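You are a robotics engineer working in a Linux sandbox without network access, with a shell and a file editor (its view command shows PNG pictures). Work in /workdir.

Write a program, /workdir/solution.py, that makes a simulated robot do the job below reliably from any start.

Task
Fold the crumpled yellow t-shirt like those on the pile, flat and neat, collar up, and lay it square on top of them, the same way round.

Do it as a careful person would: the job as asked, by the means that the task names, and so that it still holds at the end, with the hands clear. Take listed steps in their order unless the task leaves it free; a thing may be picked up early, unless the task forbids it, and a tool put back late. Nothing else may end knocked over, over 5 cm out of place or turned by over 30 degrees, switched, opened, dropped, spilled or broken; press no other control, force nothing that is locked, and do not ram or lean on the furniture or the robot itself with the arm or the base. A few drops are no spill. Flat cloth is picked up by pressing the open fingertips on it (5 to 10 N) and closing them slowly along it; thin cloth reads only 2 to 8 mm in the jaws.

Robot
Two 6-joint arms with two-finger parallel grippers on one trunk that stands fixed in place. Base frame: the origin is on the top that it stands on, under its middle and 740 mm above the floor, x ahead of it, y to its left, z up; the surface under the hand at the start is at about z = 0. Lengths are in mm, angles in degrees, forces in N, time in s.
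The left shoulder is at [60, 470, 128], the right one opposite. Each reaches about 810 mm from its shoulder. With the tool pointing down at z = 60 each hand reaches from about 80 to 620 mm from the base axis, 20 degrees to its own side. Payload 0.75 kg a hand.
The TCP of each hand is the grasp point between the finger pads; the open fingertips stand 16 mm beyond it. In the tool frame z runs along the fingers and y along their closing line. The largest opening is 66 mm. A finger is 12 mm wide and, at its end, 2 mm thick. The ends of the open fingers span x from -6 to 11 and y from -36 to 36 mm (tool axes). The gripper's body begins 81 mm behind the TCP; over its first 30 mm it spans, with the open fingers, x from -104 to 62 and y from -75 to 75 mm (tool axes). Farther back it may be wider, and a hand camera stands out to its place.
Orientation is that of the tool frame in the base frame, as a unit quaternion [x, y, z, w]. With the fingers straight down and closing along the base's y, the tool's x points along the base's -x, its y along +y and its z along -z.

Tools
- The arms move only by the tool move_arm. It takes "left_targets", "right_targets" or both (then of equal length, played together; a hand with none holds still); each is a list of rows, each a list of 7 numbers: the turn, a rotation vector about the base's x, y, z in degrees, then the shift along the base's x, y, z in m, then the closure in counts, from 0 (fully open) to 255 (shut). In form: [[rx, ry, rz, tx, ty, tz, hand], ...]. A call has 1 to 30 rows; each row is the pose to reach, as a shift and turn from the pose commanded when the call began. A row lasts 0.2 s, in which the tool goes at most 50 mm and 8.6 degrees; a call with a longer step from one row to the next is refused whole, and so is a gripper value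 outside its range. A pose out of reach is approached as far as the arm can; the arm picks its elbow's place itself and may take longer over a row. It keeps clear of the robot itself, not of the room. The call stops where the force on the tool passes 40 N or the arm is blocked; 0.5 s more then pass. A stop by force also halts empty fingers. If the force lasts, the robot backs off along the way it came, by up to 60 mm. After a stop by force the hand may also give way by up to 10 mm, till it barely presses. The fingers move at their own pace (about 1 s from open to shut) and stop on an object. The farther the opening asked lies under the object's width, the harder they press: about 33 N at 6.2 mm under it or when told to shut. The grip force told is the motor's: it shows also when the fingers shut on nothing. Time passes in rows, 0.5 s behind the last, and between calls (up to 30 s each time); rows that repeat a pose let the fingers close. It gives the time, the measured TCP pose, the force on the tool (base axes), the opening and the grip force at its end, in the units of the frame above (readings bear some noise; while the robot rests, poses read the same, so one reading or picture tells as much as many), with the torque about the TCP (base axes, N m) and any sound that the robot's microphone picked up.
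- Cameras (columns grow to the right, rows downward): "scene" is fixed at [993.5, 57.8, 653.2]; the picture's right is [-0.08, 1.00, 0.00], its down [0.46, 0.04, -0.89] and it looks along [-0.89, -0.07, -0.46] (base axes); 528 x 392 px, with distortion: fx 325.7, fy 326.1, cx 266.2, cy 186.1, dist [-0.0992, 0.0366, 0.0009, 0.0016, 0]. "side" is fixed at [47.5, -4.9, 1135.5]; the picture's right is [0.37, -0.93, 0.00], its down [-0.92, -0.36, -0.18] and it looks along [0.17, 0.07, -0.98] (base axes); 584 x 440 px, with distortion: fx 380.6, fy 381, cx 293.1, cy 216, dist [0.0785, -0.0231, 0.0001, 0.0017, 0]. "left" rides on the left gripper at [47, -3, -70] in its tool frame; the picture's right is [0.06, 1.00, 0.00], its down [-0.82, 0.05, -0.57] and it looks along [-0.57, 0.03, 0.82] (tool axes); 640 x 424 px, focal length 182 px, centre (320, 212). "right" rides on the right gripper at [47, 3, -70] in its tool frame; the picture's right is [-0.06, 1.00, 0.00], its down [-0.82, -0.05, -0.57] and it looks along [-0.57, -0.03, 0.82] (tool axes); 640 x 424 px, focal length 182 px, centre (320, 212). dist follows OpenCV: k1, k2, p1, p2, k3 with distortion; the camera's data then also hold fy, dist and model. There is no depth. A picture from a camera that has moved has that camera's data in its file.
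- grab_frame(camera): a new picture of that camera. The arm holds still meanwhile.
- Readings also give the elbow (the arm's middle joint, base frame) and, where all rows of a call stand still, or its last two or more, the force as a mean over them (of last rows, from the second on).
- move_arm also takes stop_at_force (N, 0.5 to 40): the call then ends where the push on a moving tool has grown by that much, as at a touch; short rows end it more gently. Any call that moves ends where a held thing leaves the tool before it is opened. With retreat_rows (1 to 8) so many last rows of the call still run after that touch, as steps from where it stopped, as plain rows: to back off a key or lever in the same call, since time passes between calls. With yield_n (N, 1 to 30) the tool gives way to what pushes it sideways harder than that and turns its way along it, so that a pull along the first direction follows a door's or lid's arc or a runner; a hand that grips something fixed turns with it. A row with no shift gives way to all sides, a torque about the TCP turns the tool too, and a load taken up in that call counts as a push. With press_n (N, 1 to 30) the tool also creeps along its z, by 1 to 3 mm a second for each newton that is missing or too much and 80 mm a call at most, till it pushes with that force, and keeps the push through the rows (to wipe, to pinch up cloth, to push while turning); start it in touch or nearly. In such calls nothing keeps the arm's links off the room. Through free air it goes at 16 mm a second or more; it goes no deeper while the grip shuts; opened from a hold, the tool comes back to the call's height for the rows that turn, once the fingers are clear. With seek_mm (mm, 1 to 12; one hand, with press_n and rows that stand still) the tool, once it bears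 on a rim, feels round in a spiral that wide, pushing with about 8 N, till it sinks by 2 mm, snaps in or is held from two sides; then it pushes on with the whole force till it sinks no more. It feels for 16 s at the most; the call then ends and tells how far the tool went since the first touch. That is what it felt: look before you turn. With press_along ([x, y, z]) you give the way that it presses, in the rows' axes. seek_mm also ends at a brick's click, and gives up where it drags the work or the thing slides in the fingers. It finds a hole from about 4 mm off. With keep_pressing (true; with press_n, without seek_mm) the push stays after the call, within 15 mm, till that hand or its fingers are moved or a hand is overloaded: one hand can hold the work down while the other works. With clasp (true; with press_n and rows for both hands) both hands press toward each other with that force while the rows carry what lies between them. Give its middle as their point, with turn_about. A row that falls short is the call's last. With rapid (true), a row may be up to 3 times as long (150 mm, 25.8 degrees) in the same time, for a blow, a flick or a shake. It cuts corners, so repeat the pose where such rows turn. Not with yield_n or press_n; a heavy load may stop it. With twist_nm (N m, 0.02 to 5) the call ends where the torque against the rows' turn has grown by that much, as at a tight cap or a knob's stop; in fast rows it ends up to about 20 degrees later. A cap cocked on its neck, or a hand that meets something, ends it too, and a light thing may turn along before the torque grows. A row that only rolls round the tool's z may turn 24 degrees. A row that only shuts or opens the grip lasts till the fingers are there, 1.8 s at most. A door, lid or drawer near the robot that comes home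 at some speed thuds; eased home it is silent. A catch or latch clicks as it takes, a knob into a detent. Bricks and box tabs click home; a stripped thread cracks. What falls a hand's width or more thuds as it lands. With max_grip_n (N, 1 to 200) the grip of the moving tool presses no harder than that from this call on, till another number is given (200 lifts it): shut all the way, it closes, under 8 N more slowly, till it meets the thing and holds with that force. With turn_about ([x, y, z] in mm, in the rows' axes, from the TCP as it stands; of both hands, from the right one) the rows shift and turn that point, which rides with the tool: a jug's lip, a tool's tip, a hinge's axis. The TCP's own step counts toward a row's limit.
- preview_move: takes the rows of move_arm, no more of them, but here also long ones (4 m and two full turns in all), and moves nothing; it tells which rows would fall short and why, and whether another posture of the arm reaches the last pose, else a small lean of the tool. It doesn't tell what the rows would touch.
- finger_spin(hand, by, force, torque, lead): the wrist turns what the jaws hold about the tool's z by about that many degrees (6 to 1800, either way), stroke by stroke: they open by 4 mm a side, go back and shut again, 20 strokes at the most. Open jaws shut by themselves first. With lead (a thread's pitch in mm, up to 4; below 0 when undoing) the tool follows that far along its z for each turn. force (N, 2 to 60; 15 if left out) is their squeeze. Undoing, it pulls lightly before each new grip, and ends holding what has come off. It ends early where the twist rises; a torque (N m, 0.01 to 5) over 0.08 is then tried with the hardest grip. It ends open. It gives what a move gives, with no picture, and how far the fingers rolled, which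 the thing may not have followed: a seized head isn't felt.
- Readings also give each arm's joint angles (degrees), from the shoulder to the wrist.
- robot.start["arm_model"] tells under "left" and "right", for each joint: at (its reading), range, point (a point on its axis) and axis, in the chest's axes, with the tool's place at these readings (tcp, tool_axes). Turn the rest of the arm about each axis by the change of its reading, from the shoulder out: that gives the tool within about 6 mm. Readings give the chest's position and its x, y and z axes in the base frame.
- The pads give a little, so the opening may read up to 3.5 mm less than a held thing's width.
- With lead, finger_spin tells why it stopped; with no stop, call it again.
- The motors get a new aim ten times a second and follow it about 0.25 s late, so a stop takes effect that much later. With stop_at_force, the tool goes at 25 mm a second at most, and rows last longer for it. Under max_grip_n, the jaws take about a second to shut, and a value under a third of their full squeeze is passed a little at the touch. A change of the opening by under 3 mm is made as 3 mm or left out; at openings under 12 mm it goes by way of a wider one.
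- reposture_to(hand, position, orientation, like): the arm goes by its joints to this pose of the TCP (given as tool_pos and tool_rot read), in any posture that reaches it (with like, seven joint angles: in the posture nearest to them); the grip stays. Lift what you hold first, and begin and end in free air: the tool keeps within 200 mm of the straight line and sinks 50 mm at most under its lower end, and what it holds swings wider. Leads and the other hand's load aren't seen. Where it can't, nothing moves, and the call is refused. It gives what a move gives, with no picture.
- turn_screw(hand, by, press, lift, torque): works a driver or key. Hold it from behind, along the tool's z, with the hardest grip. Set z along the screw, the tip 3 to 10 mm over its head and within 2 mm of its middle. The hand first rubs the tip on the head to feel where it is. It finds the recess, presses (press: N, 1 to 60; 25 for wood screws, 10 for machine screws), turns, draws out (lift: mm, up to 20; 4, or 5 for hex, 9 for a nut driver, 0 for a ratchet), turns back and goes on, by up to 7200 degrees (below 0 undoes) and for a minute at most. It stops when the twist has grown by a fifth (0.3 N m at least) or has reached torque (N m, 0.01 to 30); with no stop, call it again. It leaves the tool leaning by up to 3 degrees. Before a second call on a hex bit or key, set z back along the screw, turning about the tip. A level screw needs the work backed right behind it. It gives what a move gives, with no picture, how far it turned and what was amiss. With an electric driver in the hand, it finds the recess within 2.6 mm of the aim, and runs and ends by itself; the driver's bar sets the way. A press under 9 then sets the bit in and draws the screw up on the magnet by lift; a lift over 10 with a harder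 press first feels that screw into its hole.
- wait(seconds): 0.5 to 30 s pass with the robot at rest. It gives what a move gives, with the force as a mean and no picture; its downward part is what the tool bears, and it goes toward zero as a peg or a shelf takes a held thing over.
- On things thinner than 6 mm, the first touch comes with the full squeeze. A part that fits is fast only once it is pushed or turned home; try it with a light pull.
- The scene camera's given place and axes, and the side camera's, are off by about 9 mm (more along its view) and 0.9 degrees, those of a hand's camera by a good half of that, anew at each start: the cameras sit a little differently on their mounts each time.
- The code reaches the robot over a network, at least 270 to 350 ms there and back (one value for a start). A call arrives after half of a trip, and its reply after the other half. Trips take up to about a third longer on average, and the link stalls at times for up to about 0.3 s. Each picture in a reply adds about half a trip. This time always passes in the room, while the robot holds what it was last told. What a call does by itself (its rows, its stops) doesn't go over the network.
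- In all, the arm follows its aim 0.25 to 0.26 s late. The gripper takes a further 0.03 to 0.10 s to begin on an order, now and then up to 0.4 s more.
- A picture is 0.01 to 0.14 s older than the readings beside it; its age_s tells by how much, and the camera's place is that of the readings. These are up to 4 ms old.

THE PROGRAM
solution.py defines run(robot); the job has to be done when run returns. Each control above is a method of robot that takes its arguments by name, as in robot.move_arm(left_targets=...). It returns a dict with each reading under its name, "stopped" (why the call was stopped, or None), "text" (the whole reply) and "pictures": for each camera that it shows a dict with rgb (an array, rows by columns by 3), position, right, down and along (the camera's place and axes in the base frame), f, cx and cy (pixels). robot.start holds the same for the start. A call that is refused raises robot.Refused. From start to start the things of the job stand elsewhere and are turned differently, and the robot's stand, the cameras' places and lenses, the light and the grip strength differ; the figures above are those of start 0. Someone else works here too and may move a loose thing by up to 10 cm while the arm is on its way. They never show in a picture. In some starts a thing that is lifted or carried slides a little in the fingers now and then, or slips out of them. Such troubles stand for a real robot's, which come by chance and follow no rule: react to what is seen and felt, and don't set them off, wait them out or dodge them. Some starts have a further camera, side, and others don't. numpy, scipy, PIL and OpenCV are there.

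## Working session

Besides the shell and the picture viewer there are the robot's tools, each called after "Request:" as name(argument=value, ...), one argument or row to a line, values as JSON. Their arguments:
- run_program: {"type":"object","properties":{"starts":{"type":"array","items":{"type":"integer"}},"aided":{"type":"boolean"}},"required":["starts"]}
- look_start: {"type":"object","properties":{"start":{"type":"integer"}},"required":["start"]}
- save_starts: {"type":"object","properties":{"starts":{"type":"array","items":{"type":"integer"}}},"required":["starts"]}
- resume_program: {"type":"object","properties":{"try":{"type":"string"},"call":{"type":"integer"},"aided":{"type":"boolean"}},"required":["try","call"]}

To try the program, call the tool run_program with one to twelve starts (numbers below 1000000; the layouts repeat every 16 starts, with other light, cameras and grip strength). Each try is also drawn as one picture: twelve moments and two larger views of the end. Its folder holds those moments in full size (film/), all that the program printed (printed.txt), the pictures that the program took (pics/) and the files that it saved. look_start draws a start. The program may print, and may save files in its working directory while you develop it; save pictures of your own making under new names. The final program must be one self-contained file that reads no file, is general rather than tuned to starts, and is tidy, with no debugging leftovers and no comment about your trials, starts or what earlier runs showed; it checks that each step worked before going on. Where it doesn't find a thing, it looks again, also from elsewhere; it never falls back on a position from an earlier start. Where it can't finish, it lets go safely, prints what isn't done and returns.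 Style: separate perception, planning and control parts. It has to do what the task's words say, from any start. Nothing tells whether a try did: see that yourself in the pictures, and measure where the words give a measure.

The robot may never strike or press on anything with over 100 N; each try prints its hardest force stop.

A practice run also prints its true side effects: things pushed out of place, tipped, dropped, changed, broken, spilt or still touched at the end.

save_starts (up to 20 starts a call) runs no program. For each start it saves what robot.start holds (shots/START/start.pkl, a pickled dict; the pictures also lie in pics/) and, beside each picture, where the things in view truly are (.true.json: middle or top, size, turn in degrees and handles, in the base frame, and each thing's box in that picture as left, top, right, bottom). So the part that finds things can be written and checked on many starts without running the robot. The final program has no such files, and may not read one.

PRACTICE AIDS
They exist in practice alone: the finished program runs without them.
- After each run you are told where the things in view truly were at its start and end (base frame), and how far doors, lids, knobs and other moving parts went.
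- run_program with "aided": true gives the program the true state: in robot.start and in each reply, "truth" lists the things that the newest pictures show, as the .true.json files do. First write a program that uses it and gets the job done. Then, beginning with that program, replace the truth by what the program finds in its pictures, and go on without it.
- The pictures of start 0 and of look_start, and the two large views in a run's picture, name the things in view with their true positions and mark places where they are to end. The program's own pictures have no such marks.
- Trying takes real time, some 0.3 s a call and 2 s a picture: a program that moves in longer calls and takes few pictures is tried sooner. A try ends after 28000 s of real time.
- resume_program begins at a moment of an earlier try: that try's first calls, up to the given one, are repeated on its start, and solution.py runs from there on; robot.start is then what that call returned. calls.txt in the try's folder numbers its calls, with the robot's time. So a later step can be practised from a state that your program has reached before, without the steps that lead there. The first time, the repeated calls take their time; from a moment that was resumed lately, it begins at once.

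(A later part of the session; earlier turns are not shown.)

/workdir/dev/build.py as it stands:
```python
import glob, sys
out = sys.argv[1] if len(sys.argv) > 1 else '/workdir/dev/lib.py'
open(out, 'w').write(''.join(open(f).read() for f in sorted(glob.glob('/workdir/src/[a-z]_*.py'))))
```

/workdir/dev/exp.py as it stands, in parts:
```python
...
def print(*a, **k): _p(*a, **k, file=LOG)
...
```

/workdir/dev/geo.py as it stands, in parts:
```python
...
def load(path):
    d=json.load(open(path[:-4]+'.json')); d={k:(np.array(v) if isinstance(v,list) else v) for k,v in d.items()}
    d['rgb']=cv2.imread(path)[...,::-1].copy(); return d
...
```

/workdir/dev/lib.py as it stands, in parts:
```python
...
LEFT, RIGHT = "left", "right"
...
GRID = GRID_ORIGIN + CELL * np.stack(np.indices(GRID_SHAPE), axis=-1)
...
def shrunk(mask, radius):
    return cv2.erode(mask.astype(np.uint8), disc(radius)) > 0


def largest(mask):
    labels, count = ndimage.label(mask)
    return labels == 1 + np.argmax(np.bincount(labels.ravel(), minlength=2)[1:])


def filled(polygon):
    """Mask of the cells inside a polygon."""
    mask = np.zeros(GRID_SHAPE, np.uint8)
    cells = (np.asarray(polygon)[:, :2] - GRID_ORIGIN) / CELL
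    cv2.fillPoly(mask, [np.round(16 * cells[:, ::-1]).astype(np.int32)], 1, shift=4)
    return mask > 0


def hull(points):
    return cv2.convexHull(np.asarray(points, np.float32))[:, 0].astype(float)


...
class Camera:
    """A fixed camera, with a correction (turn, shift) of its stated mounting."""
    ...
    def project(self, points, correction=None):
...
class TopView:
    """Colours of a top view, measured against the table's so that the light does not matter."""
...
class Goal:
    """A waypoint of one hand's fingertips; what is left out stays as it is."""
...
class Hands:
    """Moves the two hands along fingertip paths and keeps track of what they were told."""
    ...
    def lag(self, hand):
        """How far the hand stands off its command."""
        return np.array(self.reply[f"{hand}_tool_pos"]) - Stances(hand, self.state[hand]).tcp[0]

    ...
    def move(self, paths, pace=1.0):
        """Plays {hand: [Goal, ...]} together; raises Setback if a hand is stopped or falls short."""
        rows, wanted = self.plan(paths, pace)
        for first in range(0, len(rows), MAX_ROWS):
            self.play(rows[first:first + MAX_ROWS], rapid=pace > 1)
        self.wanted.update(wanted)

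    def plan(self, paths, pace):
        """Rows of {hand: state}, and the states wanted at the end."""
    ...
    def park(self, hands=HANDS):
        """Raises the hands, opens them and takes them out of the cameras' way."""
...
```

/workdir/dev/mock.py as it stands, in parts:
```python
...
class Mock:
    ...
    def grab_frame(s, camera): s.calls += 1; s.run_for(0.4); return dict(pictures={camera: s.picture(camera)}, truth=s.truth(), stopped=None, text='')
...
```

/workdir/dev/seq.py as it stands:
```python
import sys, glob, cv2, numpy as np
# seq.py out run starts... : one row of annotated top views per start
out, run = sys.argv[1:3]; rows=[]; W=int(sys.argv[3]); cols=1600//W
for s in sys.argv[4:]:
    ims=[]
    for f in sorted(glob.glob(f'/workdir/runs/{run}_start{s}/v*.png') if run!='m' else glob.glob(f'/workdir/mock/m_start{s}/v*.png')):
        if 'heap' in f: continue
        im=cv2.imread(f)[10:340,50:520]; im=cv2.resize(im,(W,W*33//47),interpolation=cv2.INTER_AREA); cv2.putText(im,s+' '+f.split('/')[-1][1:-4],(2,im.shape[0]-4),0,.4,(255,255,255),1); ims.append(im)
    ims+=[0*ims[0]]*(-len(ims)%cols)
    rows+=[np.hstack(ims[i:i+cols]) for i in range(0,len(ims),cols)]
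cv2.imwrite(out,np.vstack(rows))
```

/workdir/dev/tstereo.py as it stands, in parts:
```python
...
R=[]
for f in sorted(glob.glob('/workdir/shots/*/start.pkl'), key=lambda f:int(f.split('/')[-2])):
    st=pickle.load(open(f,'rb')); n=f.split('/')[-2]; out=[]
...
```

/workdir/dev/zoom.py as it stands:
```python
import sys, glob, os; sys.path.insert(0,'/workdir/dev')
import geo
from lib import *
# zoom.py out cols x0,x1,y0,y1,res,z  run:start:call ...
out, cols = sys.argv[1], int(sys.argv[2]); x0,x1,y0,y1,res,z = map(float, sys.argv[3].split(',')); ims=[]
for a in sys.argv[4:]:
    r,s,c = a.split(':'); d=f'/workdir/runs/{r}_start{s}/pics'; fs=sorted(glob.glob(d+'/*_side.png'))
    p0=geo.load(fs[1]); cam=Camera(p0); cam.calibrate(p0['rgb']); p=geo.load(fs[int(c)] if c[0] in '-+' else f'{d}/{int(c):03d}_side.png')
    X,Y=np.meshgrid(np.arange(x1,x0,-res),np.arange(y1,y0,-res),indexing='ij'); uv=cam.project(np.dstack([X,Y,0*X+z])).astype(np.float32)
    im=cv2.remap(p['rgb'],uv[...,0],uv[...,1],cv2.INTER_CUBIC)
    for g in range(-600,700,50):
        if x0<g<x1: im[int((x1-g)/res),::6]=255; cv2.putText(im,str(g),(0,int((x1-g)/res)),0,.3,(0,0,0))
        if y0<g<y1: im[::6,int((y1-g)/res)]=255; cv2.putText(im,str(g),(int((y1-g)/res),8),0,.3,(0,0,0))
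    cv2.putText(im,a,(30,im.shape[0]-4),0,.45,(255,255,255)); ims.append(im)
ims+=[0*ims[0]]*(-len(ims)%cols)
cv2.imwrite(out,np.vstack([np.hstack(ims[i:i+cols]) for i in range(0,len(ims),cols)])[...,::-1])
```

```bash
cd /workdir && cat dev/mock.py; cat runs/011_start19/log.txt; ls runs/011_start19 runs/011_start19/*/ | head -80
```

```text
"""Mock robot on the local cloth model."""
import sys, os, pickle, json, time, numpy as np, cv2
sys.path.insert(0, '/workdir/dev')
from scipy.spatial.transform import Rotation as R
import cloth, geo, ctl
H = ('left', 'right')
def box(c, M, half):
    s = np.array([[i, j, k] for i in (-1, 1) for j in (-1, 1) for k in (-1, 1)])*half
    v = c + s@M.T
    return v[[[0,1,3],[0,3,2],[4,5,7],[4,7,6],[0,1,5],[0,5,4],[2,3,7],[2,7,6],[0,2,6],[0,6,4],[1,3,7],[1,7,5]]]
def link(a, b, w):
    z = (b-a)/np.linalg.norm(b-a); x = np.cross(z, [0.01, 0.02, 1]); x /= np.linalg.norm(x)
    return box((a+b)/2, np.c_[x, np.cross(z, x), z], [w, w, np.linalg.norm(b-a)/2])
class Mock:
    class Refused(Exception): pass
    def __init__(s, start, seed=0, flat=None, slip=0, true_camera=None, **kw):
        s.rng = np.random.default_rng(seed); s.c = cloth.Cloth(**kw); s.t = 0; s.slip = slip; s.calls = 0
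        st = pickle.load(open(f'/workdir/shots/{start}/start.pkl', 'rb')); s.cams = st['pictures']; s.bg = {}; s.true = {}
        y = [t for t in json.load(open(f'/workdir/shots/{start}/pics/000_side.true.json'))['things'] if 'yellow' in t['name']][0]
        for k in ('side', 'scene'):
            c = s.cams[k]; m = np.zeros(c['rgb'].shape[:2], np.uint8); a = np.linspace(0, 6.28, 30)
            hsv = cv2.cvtColor(c['rgb'], cv2.COLOR_RGB2HSV_FULL)
            cv2.fillConvexPoly(m, cv2.convexHull(np.vstack([geo.project(c, np.c_[y['centre'][0]+145*np.cos(a), y['centre'][1]+145*np.sin(a), 0*a+z]) for z in (0, 60)]).astype(np.int32)), 1)
            q = ((hsv[..., 1] > 100) & (hsv[..., 0] > 22) & (hsv[..., 0] < 45) & (m > 0)).astype(np.uint8); m[:] = 0
            if q.any(): cv2.fillConvexPoly(m, cv2.convexHull(cv2.findNonZero(q)), 1)
            s.bg[k] = cv2.inpaint(c['rgb'], cv2.dilate(m, np.ones((9, 9))), 5, cv2.INPAINT_TELEA)
            s.true[k] = true_camera(c) if true_camera else c
        s.cp = {h: np.array(st[h+'_tool_pos']) for h in H}; s.cr = {h: R.from_quat(st[h+'_tool_rot']) for h in H}
        s.p = dict(s.cp); s.r = dict(s.cr); s.cw = {h: 66. for h in H}; s.w = dict(s.cw); s.hold = {h: None for h in H}; s.F = {h: 0 for h in H}
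        s.err = {h: np.r_[s.rng.normal(0, 2.5, 2), 0] for h in H}; s.tex = cloth.texture(); s.quiet = 0; s.frames = []
        c = s.c; a = s.rng.uniform(0, 360)
        if flat is not None:
            x, yy, a, up = flat; uv = (c.uv-(0, 200))*(1 if up else -1, 1)
            c.X[:] = R.from_euler('z', a-90, degrees=True).apply(np.c_[uv, 0*uv[:, 0]+1.5])+(x, yy, 0)
        else:
            c.X[:] = R.from_euler('z', a, degrees=True).apply(np.c_[(c.uv-(0, 200))*(s.rng.choice([-1, 1]), 1), 0*c.uv[:, 0]+1.5])+(330, 150, 0)
            k = [s.rng.integers(len(c.X))]; p = c.X[k].copy(); top = np.array([[330, 150, 480]]); c.P[5] = 6
            for i in range(90): c.step(k, p+(top-p)*min(1, i/60))
            for i in range(70): c.step(k, top-[20*np.sin(i/6), 20*np.cos(i/9)-20, 400*i/70])
            for i in range(40): c.step()
            c.P[5] = 3; c.X[:, :2] += np.array(y['centre'][:2])+(40, 0)-c.X[:, :2].mean(0); c.V[:] = 0
        s.start = {**st, **s.reply(), 'pictures': {k: s.picture(k) for k in ('side', 'scene')}}
    def truth(s):
        k = s.c.X[s.c.keys].round().tolist()
        return [dict(name='yellow t-shirt', own_corners=k[:4], neck=k[4], lies_open=0, top_z=round(s.c.X[:, 2].max()))]
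    def reply(s, stopped=None):
        d = dict(stopped=stopped, text='', t=round(s.t, 1), pictures={}, truth=s.truth())
        for h in H:
            d.update({h+'_tool_pos': s.p[h].round(1).tolist(), h+'_tool_rot': s.r[h].as_quat().tolist(), h+'_wrist_force': [0, 0, round(s.F[h], 1)], h+'_gripper_width': round(s.w[h], 1), h+'_finger_force': 25*(s.cw[h] < 1)})
        return d
    def support(s, p):
        P = s.c.P; return P[14] if P[10] < p[0] < P[11] and P[12] < p[1] < P[13] else 0
    def tick(s):
        s.t += 0.02; idx = []; tg = []; X = s.c.X; near = False; lost = None
        for h in H:
            s.p[h] = s.p[h]+(s.cp[h]-s.p[h])*0.13; s.r[h] = R.from_rotvec((s.cr[h]*s.r[h].inv()).as_rotvec()*0.13)*s.r[h]
            M = s.r[h].as_matrix(); tip = s.p[h]+16*M[:, 2]; low = tip[2]+min(11*M[2, 0], -6*M[2, 0])-abs(M[2, 1])*s.w[h]/2; fl = s.support(tip)
            loc = (X-s.p[h]-s.err[h])@M; G = s.hold[h]
            under = (np.hypot(*(X[:, :2]-tip[:2]).T) < 14) & (X[:, 2] < fl+30)
            fl += 0 if G or s.cw[h] < 1 else min(under.sum(), 6)*1.
            s.F[h] = max(0, fl-(s.cp[h][2]-s.p[h][2]+low))*2 if low < fl+0.5 else 0
            if low < fl: s.p[h] = s.p[h]+(0, 0, fl-low)
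            w0 = s.w[h]; s.w[h] += np.clip(s.cw[h]-w0, -1.4, 1.4)
            if G is None and s.cw[h] < w0-0.5 and w0 > 15 and low < fl+4:
                k = np.nonzero((abs(loc[:, 0]-2.5) < 13) & (abs(loc[:, 1]) < w0/2+4) & (loc[:, 2] > -25))[0]
                if len(k) and w0 > 15: G = s.hold[h] = dict(k=k, loc=loc[k], w0=w0, wmin=min(2+len(k)*0.5, 12), share=1.)
            if G and s.cw[h] > G['w0']*G['share']+4 and s.w[h] > G['wmin']+5: G = s.hold[h] = None
            if G and s.slip and s.w[h] < G['wmin']+1 and low > 80 and s.rng.random() < s.slip*0.02: G = s.hold[h] = None; lost = h
            if G:
                s.w[h] = max(s.w[h], G['wmin']); f = G['share'] = min(G['share'], s.w[h]/G['w0']); q = G['loc'].copy(); g = np.sqrt(1-f*f)
                up = np.maximum(G['w0']/2-abs(q[:, 1]), 0); lay = 16-q[:, 2]
                q[:, 1] = q[:, 1]*f+np.sign(q[:, 1])*g*(1+0.5*(lay-lay.min())); q[:, 2] -= up*g*0.9
                idx += list(G['k']); tg += list(s.p[h]+s.err[h]+q@M.T)
        if idx or s.quiet < 25:
            s.c.step(np.array(idx, int), np.array(tg)); s.quiet = 0 if idx else s.quiet+1 if np.percentile(abs(s.c.V), 97)/s.c.P[0] < 12 else 0
            if s.quiet == 25: s.c.V[:] = 0
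        return lost
    def run_for(s, T):
        for _ in range(round(T/0.02)): s.tick()
    def move_arm(s, left_targets=None, right_targets=None, rapid=False, **kw):
        s.calls += 1; rows = {h: np.array(v, float) for h, v in zip(H, (left_targets, right_targets)) if v is not None}; k = 3 if rapid else 1
        assert len({len(v) for v in rows.values()}) == 1 and all(1 <= len(v) <= 30 for v in rows.values())
        P = {}; Q = {}; W = {}
        for h, v in rows.items():
            P[h] = np.vstack([s.cp[h], s.cp[h]+1000*v[:, 3:6]]); Q[h] = [s.cr[h]]+[R.from_rotvec(a, degrees=True)*s.cr[h] for a in v[:, :3]]; W[h] = 66*(1-v[:, 6]/255)
            assert np.linalg.norm(np.diff(P[h], axis=0), axis=1).max() <= 50*k and 0 <= v[:, 6].min() and v[:, 6].max() <= 255
            assert max(np.degrees((a*b.inv()).magnitude()) for a, b in zip(Q[h], Q[h][1:])) <= 8.6*k
            for p, q in zip(P[h][1:], Q[h][1:]):
                d, j = ctl.ik(h, p, q)
                if d > 596 or j[1] > 69 or abs(j[4]) > 124 or abs(j[3]) > 110 or abs(j[5]) > 172: print('MOCK reach', h, p, d, j)
        s.run_for(0.16); stopped = None
        for i in range(len(next(iter(rows.values())))):
            for f in np.arange(1, 11)/10:
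                for h in rows:
                    s.cp[h] = P[h][i]*(1-f)+P[h][i+1]*f; s.cr[h] = R.from_rotvec((Q[h][i+1]*Q[h][i].inv()).as_rotvec()*f)*Q[h][i]; s.cw[h] = W[h][i]
                lost = s.tick()
                if lost: stopped = f'stopped in row {i} ({lost} hand): the held thing left the tool; the commanded pose is now the measured one'
            if all(np.allclose(P[h][i], P[h][i+1]) for h in rows):
                for _ in range(50):
                    if all(abs(s.w[h]-s.cw[h]) < 1 or (s.hold[h] and s.w[h] <= s.hold[h]['wmin']) for h in rows): break
                    s.tick()
            if s.hold['left'] and s.hold['right']:
                a, b = s.hold['left']['k'], s.hold['right']['k']
                ex = (np.linalg.norm(s.c.X[a][:, None]-s.c.X[b], axis=2)-np.linalg.norm(s.c.uv[a][:, None]-s.c.uv[b], axis=2)).max()
                if ex > 18: print('MOCK overstretch', round(ex))
            if stopped: break
        s.run_for(0.5)
        if stopped: s.cp = dict(s.p); s.cr = dict(s.r)
        r = s.reply(stopped); s.run_for(0.18); s.frames.append(s.film()); return r
    def wait(s, seconds): s.run_for(seconds); return s.reply()
    def scene_tris(s):
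        out = []
        for h in H:
            M = s.r[h].as_matrix(); p = s.p[h]+s.err[h]; w = p-200*M[:, 2]; d, j = ctl.ik(h, s.p[h], s.r[h])
            out += [box(p+M@[2, y*(s.w[h]/2+4), -32], M, [7, 4, 48]) for y in (-1, 1)]+[box(p+M@[0, 0, -97], M, [25, 70, 16]), box(p+M@[-70, 0, -95], M, [25, 22, 16]), link(p-110*M[:, 2], w, 28)]
            if j is not None:
                a, b = np.radians([j[0], j[1]+11.3]); e = ctl.SH[h]+306*np.array([np.sin(b)*np.cos(a), np.sin(b)*np.sin(a), np.cos(b)]); out += [link(e, w, 26), link(ctl.SH[h], e, 20)]
        return np.vstack(out)
    def render(s, c, bg):
        X, T = s.c.X, s.c.T; tri = np.vstack([X[T], s.scene_tris()]); hh, ww = bg.shape[:2]
        G = cloth.raster(np.concatenate([geo.project(c, tri)*2+0.5, ((tri-c['position'])@c['along'])[..., None]], -1), 2*ww, 2*hh)
        im = cv2.resize(bg, (2*ww, 2*hh)); k = G[..., 1].round().astype(int); im[k >= len(T)] = (52, 52, 54); m = (k >= 0) & (k < len(T))
        k = k[m]; b = np.c_[1-G[m][:, 2]-G[m][:, 3], G[m][:, 2:]]; uv = np.einsum('ij,ijk->ik', b, s.c.uv[T[k]])
        n = np.cross(X[T[:, 1]]-X[T[:, 0]], X[T[:, 2]]-X[T[:, 0]]); vn = 0*X
        for i in range(3): np.add.at(vn, T[:, i], n)
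        vn /= np.linalg.norm(vn, axis=1)[:, None]; front = (n*(c['position']-X[T[:, 0]])).sum(1)[k] > 0
        N = np.einsum('ij,ijk->ik', b, vn[T[k]]); u, v = (uv[:, 0]+260).astype(int), uv[:, 1].astype(int).clip(0)
        col = np.where(front[:, None], s.tex[0][v, u], s.tex[1][v, u])*(0.55+0.45*abs(N[:, 2:]))
        z = np.zeros(m.shape, np.float32); z[m] = np.einsum('ij,ij->i', b, X[T[k], 2]); ao = 1-np.clip((cv2.GaussianBlur(z, (0, 0), 5)-z)*0.06, 0, 0.4)
        im[m] = col; im = cv2.resize((im*ao[..., None]).astype(np.float32), (ww, hh), interpolation=cv2.INTER_AREA)
        return np.clip(cv2.GaussianBlur(im, (0, 0), 0.6)+s.rng.normal(0, 2, im.shape), 0, 255).astype(np.uint8)
    def film(s):
        c = dict(position=np.array([900., 40, 1000]), right=np.array([0, 1., 0]), down=np.array([0.83, 0, -0.558]), along=np.array([-0.558, 0, -0.83]), f=270, cx=160, cy=125)
        bg = np.full((220, 320, 3), 170, np.uint8); P = s.c.P
        cv2.fillPoly(bg, [geo.project(c, [[P[10], P[12], P[14]], [P[11], P[12], P[14]], [P[11], P[13], P[14]], [P[10], P[13], P[14]]]).astype(np.int32)], (190, 80, 70))
        im = s.render(c, bg); cv2.putText(im, '%d %.0fs x%d' % (s.calls, s.t, s.c.N[6]), (42, 34), 0, .45, (0, 0, 0)); return im
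    def picture(s, k): return {**s.cams[k], 'rgb': s.render(s.true[k], s.bg[k])} if k in s.bg else s.cams[k]
    def grab_frame(s, camera): s.calls += 1; s.run_for(0.4); return dict(pictures={camera: s.picture(camera)}, truth=s.truth(), stopped=None, text='')
    def save_film(s, path, cols=6):
        f = [cv2.resize(a[20:200, 40:280], (200, 150), interpolation=cv2.INTER_AREA) for a in s.frames]; cols = 8; f += [0*f[0]]*(-len(f) % cols)
        cv2.imwrite(path, np.vstack([np.hstack(f[i:i+cols]) for i in range(0, len(f), cols)])[..., ::-1])
if __name__ == '__main__':
    import runpy, traceback
    start = int(sys.argv[1]); kw = eval('dict(%s)' % (sys.argv[3] if len(sys.argv) > 3 else '')); d = f'/workdir/mock/m_start{start}'
    os.system(f'rm -rf {d}; mkdir -p {d}'); src = os.path.abspath(sys.argv[2]); os.chdir(d); t = time.time()
    m = Mock(start, **{'seed': start, **kw})
    try: runpy.run_path(src)['run'](m)
    except Exception: traceback.print_exc()
    m.save_film('film.png'); np.save('X.npy', m.c.X); print('mock', start, 'sim', round(m.t), 'real', round(time.time()-t))
VARIANT stretch 8 over 0 tw 34 inset 42 hw 66
  #1 t=1.4 real=2 cpu=0.0 | l [299. 539. 240.] F[-0.  1.  4.] w65.9 | r [ 307. -540.  237.] F[ 4. -1.  3.] w65.9 
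  #2 pic [[89, 143, 3], [151, 148, 2], [150, 74, 1], [150, 267, 2]] [201.0, 158.0, 2.0] 0.22 65.0
LOOK heap area 310
ACT hang [143. 272.] 0.34
  #3 t=5.4 real=4 cpu=0.6 | l [142. 261.  41.] F[ 0. -2.  3.] w30.0 
  #4 t=12.4 real=143 cpu=0.0 | l [139. 268.  40.] F[-0.  0. -5.] w3.7 
PINCH left [142. 264.] dev 4 lean [-0. -0.] width 30 depth 3 held 3.7 at [139. 270.  24.]
  #5 t=15.8 real=91 cpu=0.1 | l [364.   2. 572.] F[-5.  6. -9.] w3.7 
  #6 t=20.6 real=72 cpu=0.1 | l [331. 538.  44.] F[ 2. -0.  2.] w3.3 
  #7 pic [[369, 209, 11], [280, 89, 2], [421, 125, 1], [327, 541, 26]] [354.0, 340.0, 2.0] 0.36 44.0
LOOK line area 520
  line length 453.0
ACT both
  #8 t=24.5 real=51 cpu=0.3 | r [396.  95.  41.] F[2. 2. 2.] w34.0 
  #9 t=31.4 real=112 cpu=0.0 | r [395.  98.  30.] F[-3. -6. -3.] w4.4 
PINCH right [399. 103.] dev 0 lean [ 9. 27.] width 34 depth 3 held 4.4 at [396. 103.  10.]
  #10 t=34.1 real=57 cpu=0.2 | l [153. 352. 372.] F[ 0. -1. -4.] w3.3 | r [153. -83. 368.] F[ 3. 10.  8.] w4.4 
  stretch 445 lag [ 2. -1. -0.] [ 1.  9. -3.] lean [ 5. -5.] [0. 5.]
  #11 t=37.7 real=60 cpu=0.2 | l [489. 354.  26.] F[-7.  1.  2.] w3.7 | r [494. -91.  26.] F[-11. -10.  -2.] w4.4 
  #12 pic [[191, 225, 2], [241, -80, 5], [453, -112, 4], [482, 356, 10]] [387.0, 140.0, 2.0] 0.7 29.0
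LOOK draped area 999
ACT hem
  #13 t=40.1 real=34 cpu=0.2 | l [490. 354.  70.] F[-0.  0. -5.] w35.5 | r [496. -90.  82.] F[-10.  -9.  -2.] w36.3 
  #14 t=42.6 real=16 cpu=0.2 | l [207. 212.  44.] F[ 0. -1.  3.] w35.5 | r [255. -64.  43.] F[0. 2. 2.] w33.3 
  #15 t=50.1 real=137 cpu=0.1 | l [207. 216.  40.] F[-0. -2. -4.] w3.0 | r [252. -71.  35.] F[-0.  1. -4.] w2.6 
PINCH left [206. 212.] dev -28 lean [ 0. -0.] width 34 depth 5 held 3.0 at [205. 217.  24.]
PINCH right [254. -67.] dev 19 lean [0. 0.] width 34 depth 5 held 2.6 at [250. -72.  19.]
  #16 t=53.8 real=64 cpu=0.2 | l [416. 287. 458.] F[ 7. -4. 10.] w3.0 | r [510.  27. 450.] F[-4. -6. -4.] w2.2 
  stretch 274 lag [ 5. -4. -6.] [ 2.  4. -7.] lean [ 30. -10.] [60. 60.]
  #17 t=58.7 real=75 cpu=0.2 | l [ 84. 153.  29.] F[ 1. -1.  3.] w3.0 | r [ 185. -103.   21.] F[ 2.  7. -2.] w2.2 
  #18 t=60.7 real=28 cpu=0.0 | l [ 84. 157.  72.] F[ 0.  1. -4.] w35.9 | r [ 184. -106.   70.] F[ 0. -1. -5.] w36.3 
  #19 t=63.2 real=3 cpu=0.2 | l [300. 538. 235.] F[-3. -2. -4.] w65.9 | r [ 304. -541.  236.] F[-4.  1. -4.] w65.9 
  #20 pic [[59, 157, 7], [172, -118, 8], [467, -15, 1], [351, 272, 1]] [485.0, 185.0, 2.0] 0.87 29.0
LOOK hem area 1316
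FLAT [120.  18.] 24 W [-149.  149.] [-155.  155.] L 417.0 u -210.0 184.0 print 9.924655457089262 neck 20
ACT tuck -1 85 -3.0 390.0 v0 0 D 373.0 pull 19.0
  #21 t=67.0 real=4 cpu=0.4 | l [492.  98.  33.] F[-10.   8.  -0.] w33.7 | r [175. -51.  40.] F[0. 1. 3.] w34.0 
  #22 t=74.0 real=125 cpu=0.1 | l [494.  97.  20.] F[-11.  10.  -1.] w4.1 | r [171. -55.  19.] F[-1.  0. -1.] w4.8 
PINCH left [492.  95.] dev -6 lean [0. 0.] width 34 depth 5 held 4.1 at [492.  96.   4.]
PINCH right [170. -52.] dev 3 lean [0. 0.] width 34 depth 5 held 4.8 at [169. -56.   3.]
  #23 t=76.6 real=65 cpu=0.1 | l [441. 271. 170.] F[ 8. -5.  1.] w4.1 | r [101. 114. 166.] F[ 1. 16.  2.] w4.4 
  taut (array([-3.,  2.]), array([-8.,  5.]), 4.1) (array([-1.,  2.]), array([14.,  7.]), 4.4)
  #25 t=79.7 real=47 cpu=0.1 | l [509. 107.  23.] F[-10.   9.   3.] w4.4 | r [178. -56.  21.] F[2. 7. 1.] w4.8 
  laid (array([-80., 390.]), array([ 5., -2.]), array([5., 3.]), 4.4) (array([-85.,  20.]), array([ 0., -0.]), array([-10.,  23.]), 4.8)
  #26 t=81.5 real=13 cpu=0.0 | l [510. 107.  60.] F[ 13. -11.  -0.] w26.3 | r [176. -61.  73.] F[-1. -0. -5.] w25.9 
  #27 t=84.3 real=2 cpu=0.2 | l [306. 539. 235.] F[5. 2. 2.] w65.5 | r [ 298. -540.  232.] F[-3.  1. -3.] w65.9 
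  #28 pic [[56, 149, 7], [128, -14, 6], [393, 193, 1], [349, 276, 1]] [501.0, 193.0, 2.0] 0.69 27.0
LOOK right area 1041
EDGE [-96. -95. -94. -93. -90. -87. -87. -87. -86.] [146. 149. 150. 148. 148. 150. 171. 183. 170.]
  neck [ -8. 430.]
ACT tuck 1 85 -2.0 414.0 v0 -7 D 373.0 pull -3.0
  #29 t=88.4 real=3 cpu=0.5 | l [439. 262.  40.] F[ 2. -1.  2.] w34.4 | r [103.  94.  40.] F[1. 2. 2.] w34.0 
  #30 t=95.7 real=66 cpu=0.1 | l [439. 264.  18.] F[ 2. -1. -1.] w3.0 | r [105.  95.  22.] F[ -1. -14.  -0.] w2.2 
PINCH left [439. 261.] dev -1 lean [0. 0.] width 34 depth 5 held 3.0 at [437. 263.   2.]
PINCH right [102.  95.] dev 5 lean [0. 0.] width 34 depth 5 held 2.2 at [102.  94.   6.]
  #31 t=97.7 real=18 cpu=0.0 | r [105.  91.  21.] F[ 1.  5. -4.] w44.0 
  #32 t=105.0 real=66 cpu=0.0 | r [105.  96.  21.] F[ -1. -13.  -0.] w3.0 
PINCH right [102.  95.] dev 5 lean [0. 0.] width 44 depth 11 held 3.0 at [103.  95.   5.]
  #33 t=107.6 real=25 cpu=0.1 | l [510. 101. 171.] F[-10.   8.  -3.] w3.0 | r [182. -71. 172.] F[3. 7. 0.] w3.0 
  taut (array([ 5., -1.]), array([12., -5.]), 3.0) (array([1., 1.]), array([5., 6.]), 3.0)
  #35 t=111.0 real=25 cpu=0.1 | l [426. 265.  16.] F[ 6. -3. -1.] w3.0 | r [102.  89.  23.] F[ -0. -12.   3.] w3.0 
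  laid (array([ 87., 382.]), array([ 2., -4.]), array([ 11., -22.]), 3.0) (array([79., 13.]), array([-6.,  0.]), array([ 1., -2.]), 3.0)
  #36 t=112.5 real=15 cpu=0.0 | l [424. 267.  69.] F[-0. -0. -4.] w25.9 | r [99. 91. 64.] F[ 1. 13. -0.] w25.9 
  #37 t=115.5 real=3 cpu=0.2 | l [302. 537. 230.] F[ 1.  0. -4.] w65.9 | r [ 296. -538.  234.] F[-4.  0. -3.] w65.9 
  #38 pic [[108, 25, 7], [103, 35, 3], [371, 227, 6], [437, 163, 17]] [490.0, 197.0, 2.0] 0.43 32.0
LOOK strip area 617
STRIP [112.  20.] 27 [-67.  72.] [-72.  71.] [-74.  71.] [-76.  78.] [-75.  77.] 427.0 neck [-12. 427.]
ACT half 203.0 [-75.  71.]
  #40 t=120.7 real=6 cpu=0.6 | l [275. 147.  41.] F[1. 1. 1.] w65.9 | r [313.  74.  36.] F[1. 0. 3.] w65.9 
  #41 t=123.3 real=32 cpu=0.1 | l [275. 147.  28.] F[ 3. -4. -2.] w7.8 | r [316.  74.  27.] F[-3. -7.  2.] w6.7 
PINCH left [280. 140.] dev 0 lean [ 17. -32.] width 66 depth 6 held 7.8 at [279. 141.   8.]
PINCH right [308.  84.] dev 9 lean [-16.  23.] width 66 depth 6 held 6.7 at [310.  82.  10.]
  #42 t=127.7 real=52 cpu=0.2 | l [ 288. -209.  304.] F[-6. 13. -4.] w7.8 | r [ 304. -288.  318.] F[6. 3. 4.] w6.3 
  #44 t=132.5 real=44 cpu=0.1 | l [  32. -213.  104.] F[ 0. -1.  2.] w7.4 | r [  37. -296.  109.] F[3. 1. 3.] w6.7 
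  laid (array([ 31., -90.]), array([20.,  2., 13.]), array([ 42., -47.]), 7.4) (array([ -35., -101.]), array([ 9., -1., 16.]), array([-16.,  23.]), 6.7)
  #46 t=134.8 real=18 cpu=0.0 | l [  31. -212.  143.] F[-0. -2. -4.] w30.3 | r [  35. -297.  160.] F[ 0. -0. -3.] w30.3 
  #47 t=138.8 real=8 cpu=0.2 | l [318. 537. 254.] F[-4. -3. -3.] w65.9 | r [ 306. -539.  247.] F[-4.  2. -2.] w65.9 
  #48 pic [[190, -250, 72], [186, -264, 68], [163, -206, 81], [176, -278, 87]] [231.0, -267.0, 64.0] 0.25 107.0
LOOK pile area 353
RESULT [-9. -8.] -4 [171. 228.] 0.9
runs/011_start19:
calls.txt
film
film.png
log.txt
pics
printed.txt
solution.py
v002_heap.png
v007_line.png
v012_draped.png
v020_hem.png
v028_right.png
v038_strip.png
v048_pile.png

runs/011_start19/film/:
00_0s.png
01_12s.png
02_31s.png
03_50s.png
04_67s.png
05_77s.png
06_84s.png
07_105s.png
08_115s.png
09_123s.png
10_133s.png
11_140s.png

runs/011_start19/pics/:
000_left.json
000_left.png
000_right.json
000_right.png
000_scene.json
000_scene.png
000_side.json
000_side.png
002_side.json
002_side.png
010_side.json
010_side.png
017_side.json
017_side.png
027_side.json
027_side.png
033_scene.json
033_scene.png
038_side.json
038_side.png
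046_scene.json
046_scene.png
051_side.json
051_side.png
052_scene.json
052_scene.png
057_scene.json
057_scene.png
059_scene.json
059_scene.png
062_side.json
062_side.png
063_scene.json
063_scene.png
```

View /workdir/start0/pics/000_side.png

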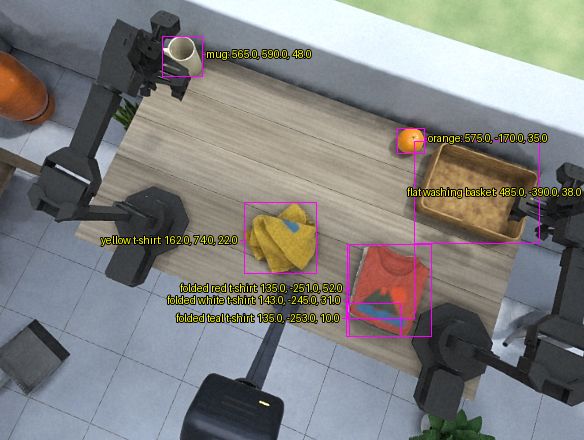

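View /workdir/start0/pics/000_scene.png

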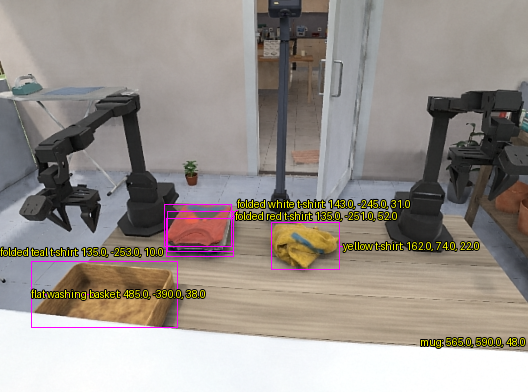

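```bash
cd /workdir && rm -f view/*.png; python3 dev/zoom.py view/a.png 4 -30,290,-400,-100,0.8,85 $(for s in 18 19 20 21 22 23 24 25 26 27 29; do echo 011:$s:-1; done); python3 dev/seq.py view/b.png 011 228 18 19 20 21 22 23; cat dev/geo.py; cat shots/0/pics/000_side.true.json | head -c 3000
```

```text
import numpy as np, cv2, pickle, json
def load(path):
    d=json.load(open(path[:-4]+'.json')); d={k:(np.array(v) if isinstance(v,list) else v) for k,v in d.items()}
    d['rgb']=cv2.imread(path)[...,::-1].copy(); return d
def project(c,P):
    d=np.asarray(P,float)-c['position']
    z=d@c['along']; x=d@c['right']/z; y=d@c['down']/z
    if 'dist' in c:
        k1,k2,p1,p2,k3=c['dist']; r=x*x+y*y; g=1+k1*r+k2*r*r+k3*r**3
        x,y=x*g+2*p1*x*y+p2*(r+2*x*x), y*g+p1*(r+2*y*y)+2*p2*x*y
    return np.stack([c['f']*x+c['cx'],c.get('fy',c['f'])*y+c['cy']],-1)
def top(c,z=0,x0=-150,x1=750,y0=-700,y1=700,res=2):
    X,Y=np.meshgrid(np.arange(x1,x0,-res),np.arange(y1,y0,-res),indexing='ij')
    uv=project(c,np.stack([X,Y,0*X+z],-1)).astype(np.float32)
    return cv2.remap(c['rgb'],uv[...,0],uv[...,1],cv2.INTER_CUBIC)
def grid(im,x1=750,y1=700,res=2,step=100):
    im=im.copy()
    for x in range(-1000,1001,step):
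        r=int((x1-x)/res)
        if 0<=r<im.shape[0]: im[r,::3]=(255,255,255); cv2.putText(im,str(x),(0,r),0,0.4,(255,0,255),1)
        c=int((y1-x)/res)
        if 0<=c<im.shape[1]: im[::3,c]=(255,255,255); cv2.putText(im,str(x),(c,10),0,0.4,(255,0,255),1)
    return im
{"time_s": 0.0, "things": [{"name": "yellow t-shirt", "centre": [162.0, 74.0, 22.0], "corners": [[272.0, 89.0, 11.0], [124.0, 197.0, 5.0], [50.0, 72.0, 15.0], [152.0, -21.0, 17.0]], "top_z": 65.0, "own_corners": [[109.0, 58.0, 3.0], [167.0, 79.0, 2.0], [186.0, 8.0, 1.0], [135.0, 194.0, 2.0]], "lies_open": 0.22, "neck": [213.0, 102.0, 2.0], "box": [244, 202, 316, 273]}, {"name": "flat washing basket", "centre": [485.0, -390.0, 38.0], "size": [210.0, 280.0, 75.0], "yaw": 0.0, "tilt": 0, "foot_top_z": [0.0, 75.0], "box": [414, 141, 539, 243]}, {"name": "folded red t-shirt", "centre": [135.0, -251.0, 52.0], "size": [189.0, 229.0, 21.0], "yaw": -90.0, "tilt": 0, "foot_top_z": [42.0, 62.0], "box": [349, 244, 431, 336]}, {"name": "mug", "centre": [565.0, 590.0, 48.0], "size": [116.0, 78.0, 95.0], "yaw": 110.0, "tilt": 0, "foot_top_z": [0.0, 95.0], "handles": [[547.0, 640.0, 56.0]], "box": [162, 36, 202, 76]}, {"name": "folded white t-shirt", "centre": [143.0, -245.0, 31.0], "size": [189.0, 229.0, 21.0], "yaw": -89.0, "tilt": 0, "foot_top_z": [18.0, 43.0], "box": [347, 244, 414, 318]}, {"name": "orange", "centre": [575.0, -170.0, 35.0], "size": [76.0, 76.0, 70.0], "yaw": -90.0, "tilt": 1, "foot_top_z": [0.0, 70.0], "box": [397, 128, 424, 153]}, {"name": "folded teal t-shirt", "centre": [135.0, -253.0, 10.0], "size": [189.0, 229.0, 21.0], "yaw": -91.0, "tilt": 0, "foot_top_z": [-2.0, 22.0], "box": [346, 303, 400, 336]}]}
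```

View /workdir/view/a.png

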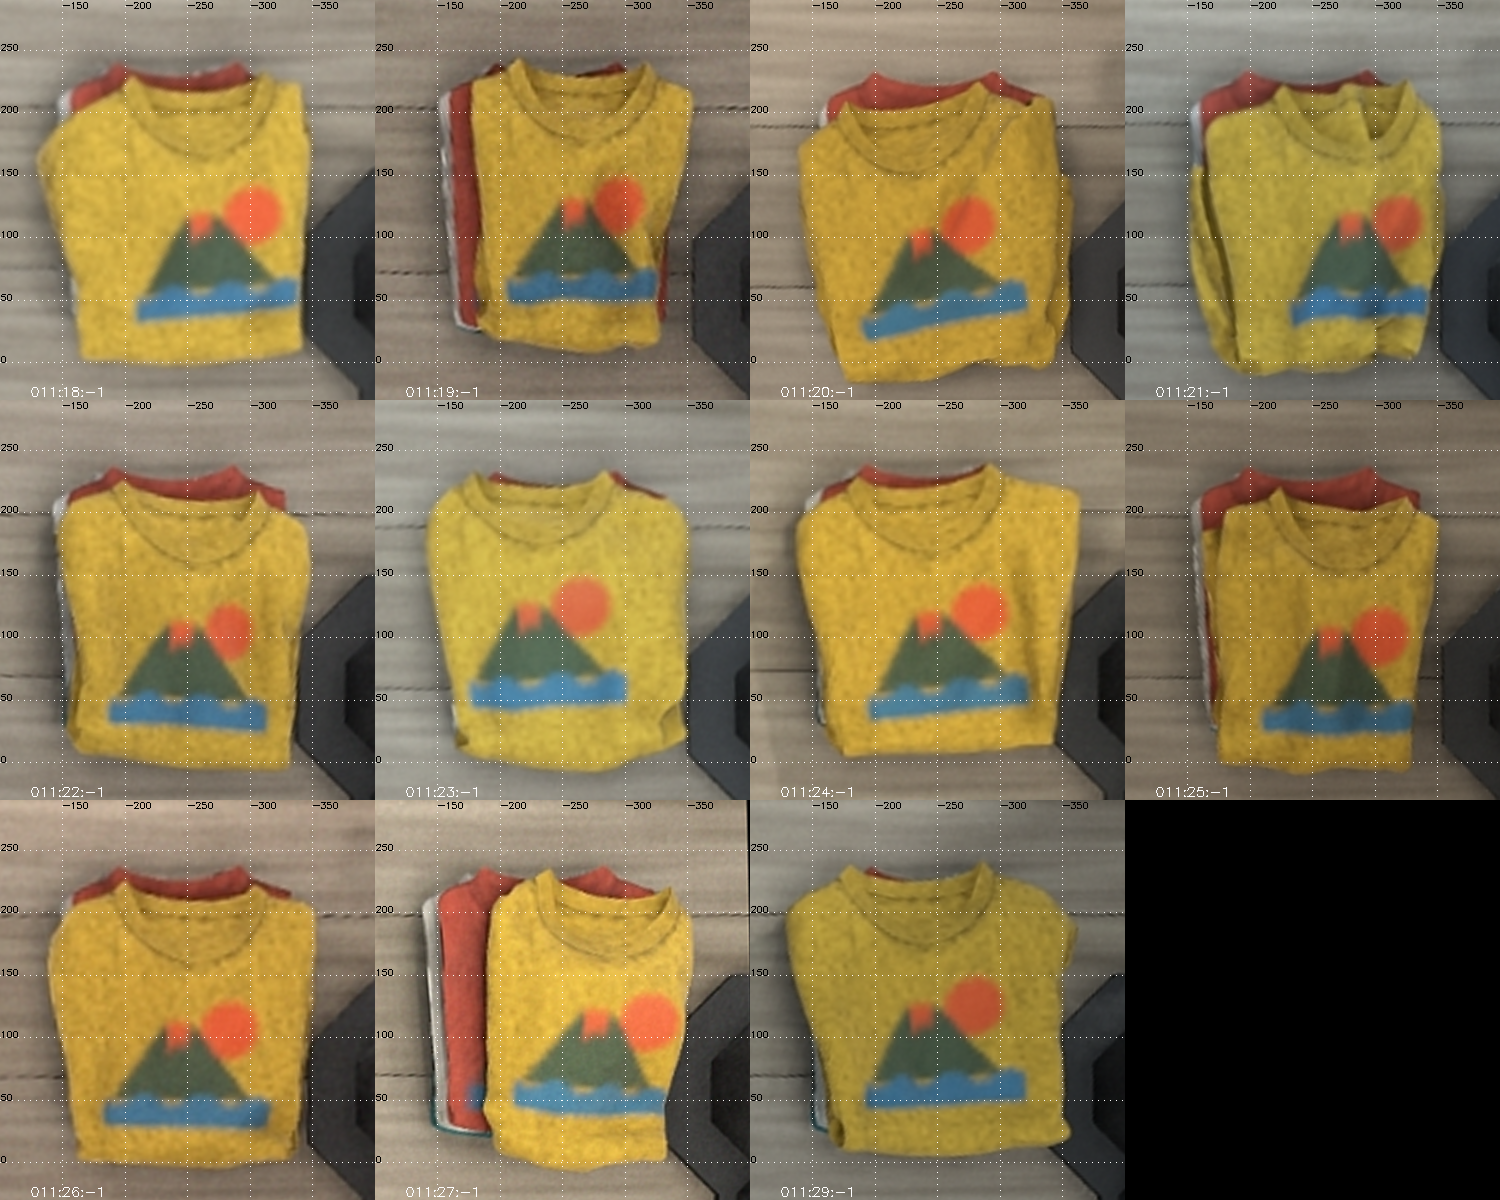

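View /workdir/view/b.png

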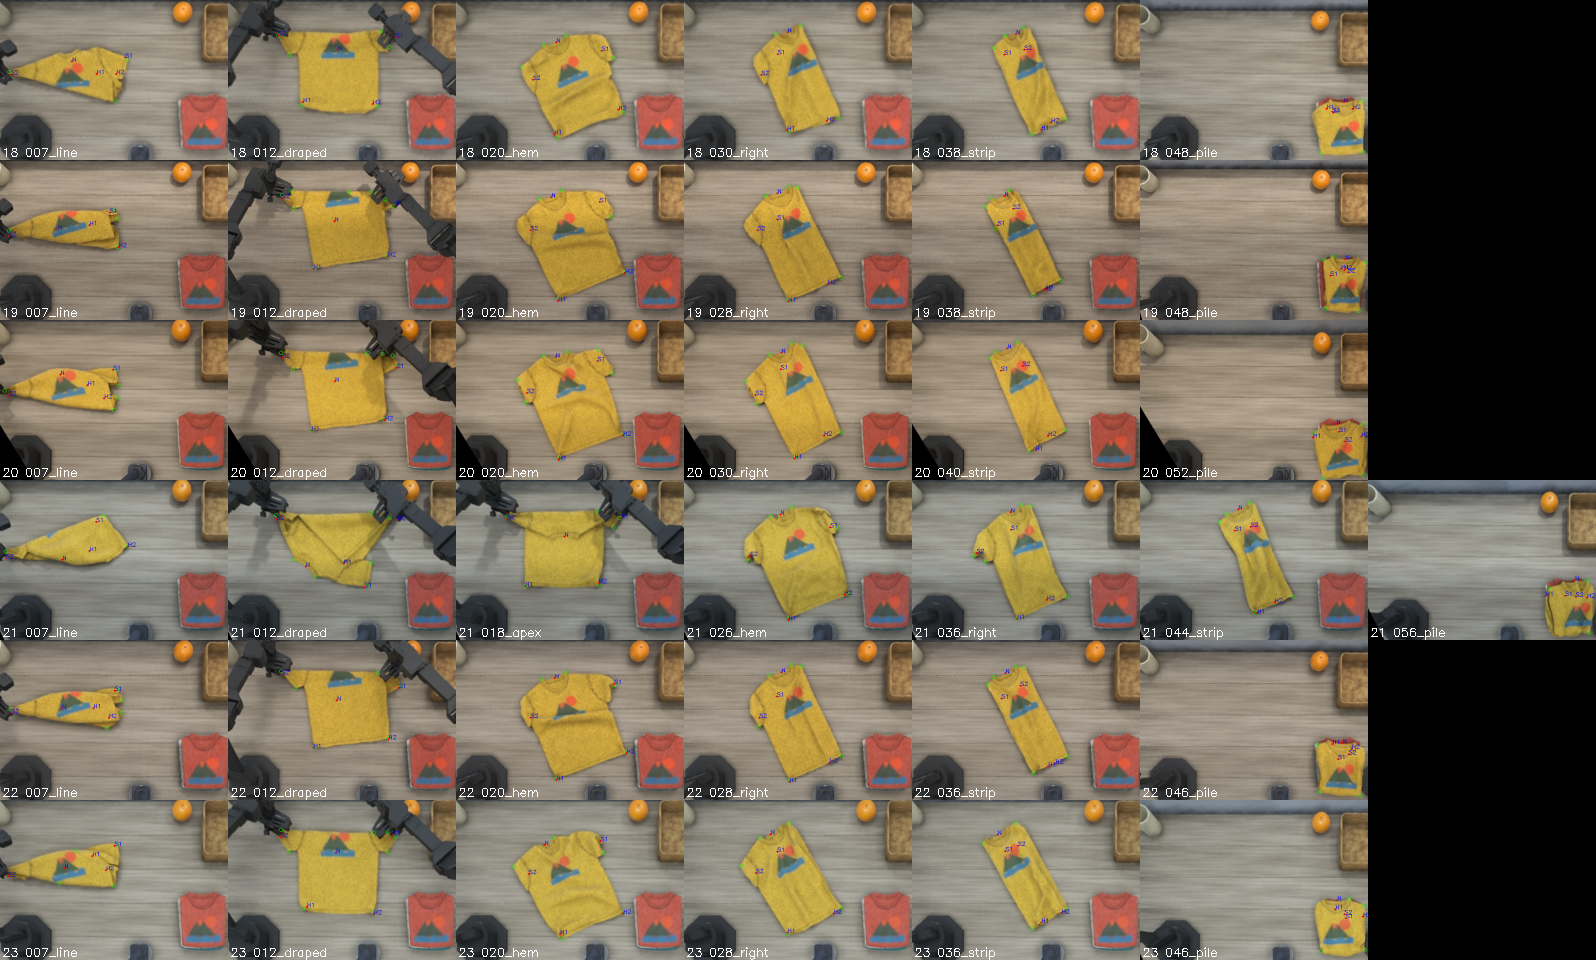

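```bash
cd /workdir && cat > dev/tband.py <<'EOF'
import sys, glob, pickle; sys.path.insert(0,'/workdir/dev')
from lib import *
ims=[]
for f in sorted(glob.glob('/workdir/shots/*/start.pkl'), key=lambda f:int(f.split('/')[-2])):
    st=pickle.load(open(f,'rb')); n=f.split('/')[-2]
    p=st['pictures']['scene']; cam=Camera(p); v=TopView(cam,p['rgb'],55.); red=largest(shrunk(v.red,4))
    band=largest(shrunk(v.blue&filled(hull(GRID[red])),2)) if red.sum()*4>5000 else red&False
    if band.sum()*4>=1200: continue
    u=cam.project(np.array([135,-251,55.])); k=2.5
    im=cv2.warpAffine(p['rgb'],np.array([[k,0,130-k*u[0]],[0,k,90-k*u[1]]]),(260,180),flags=cv2.INTER_CUBIC); cv2.putText(im,f'{n} {band.sum()*4} {np.round(p["position"])}',(2,12),0,.4,(255,255,255)); ims.append(im)
ims.append(cv2.resize(pickle.load(open('/workdir/shots/0/start.pkl','rb'))['pictures']['right']['rgb'],(260,180)))
ims+=[0*ims[0]]*(-len(ims)%6); cv2.imwrite('view/a.png', np.vstack([np.hstack(ims[i:i+6]) for i in range(0,len(ims),6)])[...,::-1])
EOF
rm -f view/a.png; python3 dev/tband.py
```

```text
(no output)
```

View /workdir/view/a.png

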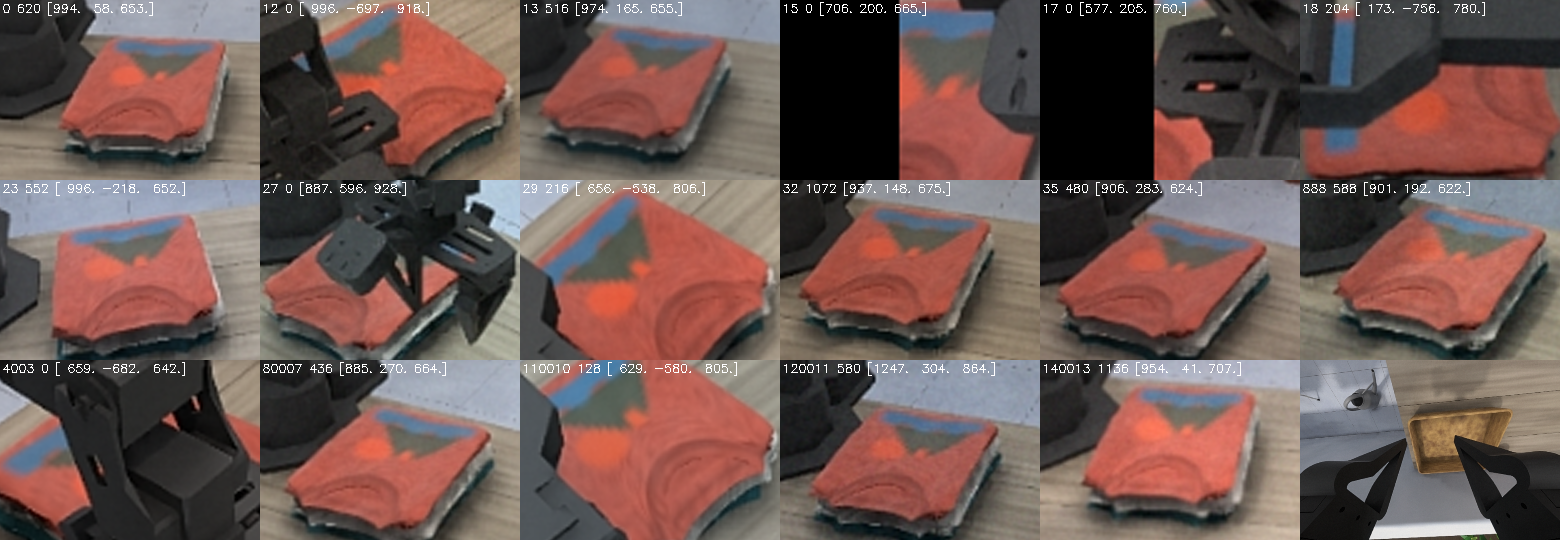

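```bash
cd /workdir && cat > dev/exp6.py <<'EOF'
import sys; sys.path.insert(0, '/workdir/dev')
from lib import *
def run(robot):
    H = Hands(robot); H.park()
    robot.grab_frame(camera='side'); robot.grab_frame(camera='scene')
    for p, lean in (((175, -251, 300), (0, 0)), ((175, -251, 370), (0, 0)), ((200, -230, 450), (0, 0)), ((150, -251, 340), (-15, 0))):
        H.move({RIGHT: [Goal(p, 0, lean)]}, pace=1.5); print(H.state[RIGHT].round(), H.lag(RIGHT).round())
        robot.grab_frame(camera='right')
    H.park()
EOF
cp dev/exp6.py solution.py; python3 dev/build.py; python3 - <<'EOF'
import sys; sys.path.insert(0,'/workdir/dev')
from lib import *
import pickle
class R: 
    start=pickle.load(open('/workdir/shots/0/start.pkl','rb'))
H=Hands(R)
for p, lean in (((175, -251, 300), (0, 0)), ((175, -251, 370), (0, 0)), ((200, -230, 450), (0, 0)), ((150, -251, 340), (-15, 0))):
    rows,w=H.plan({RIGHT:[Goal(p,0,lean)]},1.5); print(len(rows), rows[-1][RIGHT].round())
EOF
```

```text
5 [ 175. -251.  300.    0.    0.    0.   66.]
5 [ 175. -251.  370.    0.    0.    5.   66.]
6 [ 200. -230.  450.    0.   10.   20.   66.]
5 [ 150. -251.  340.    0.  -15.    5.   66.]
```

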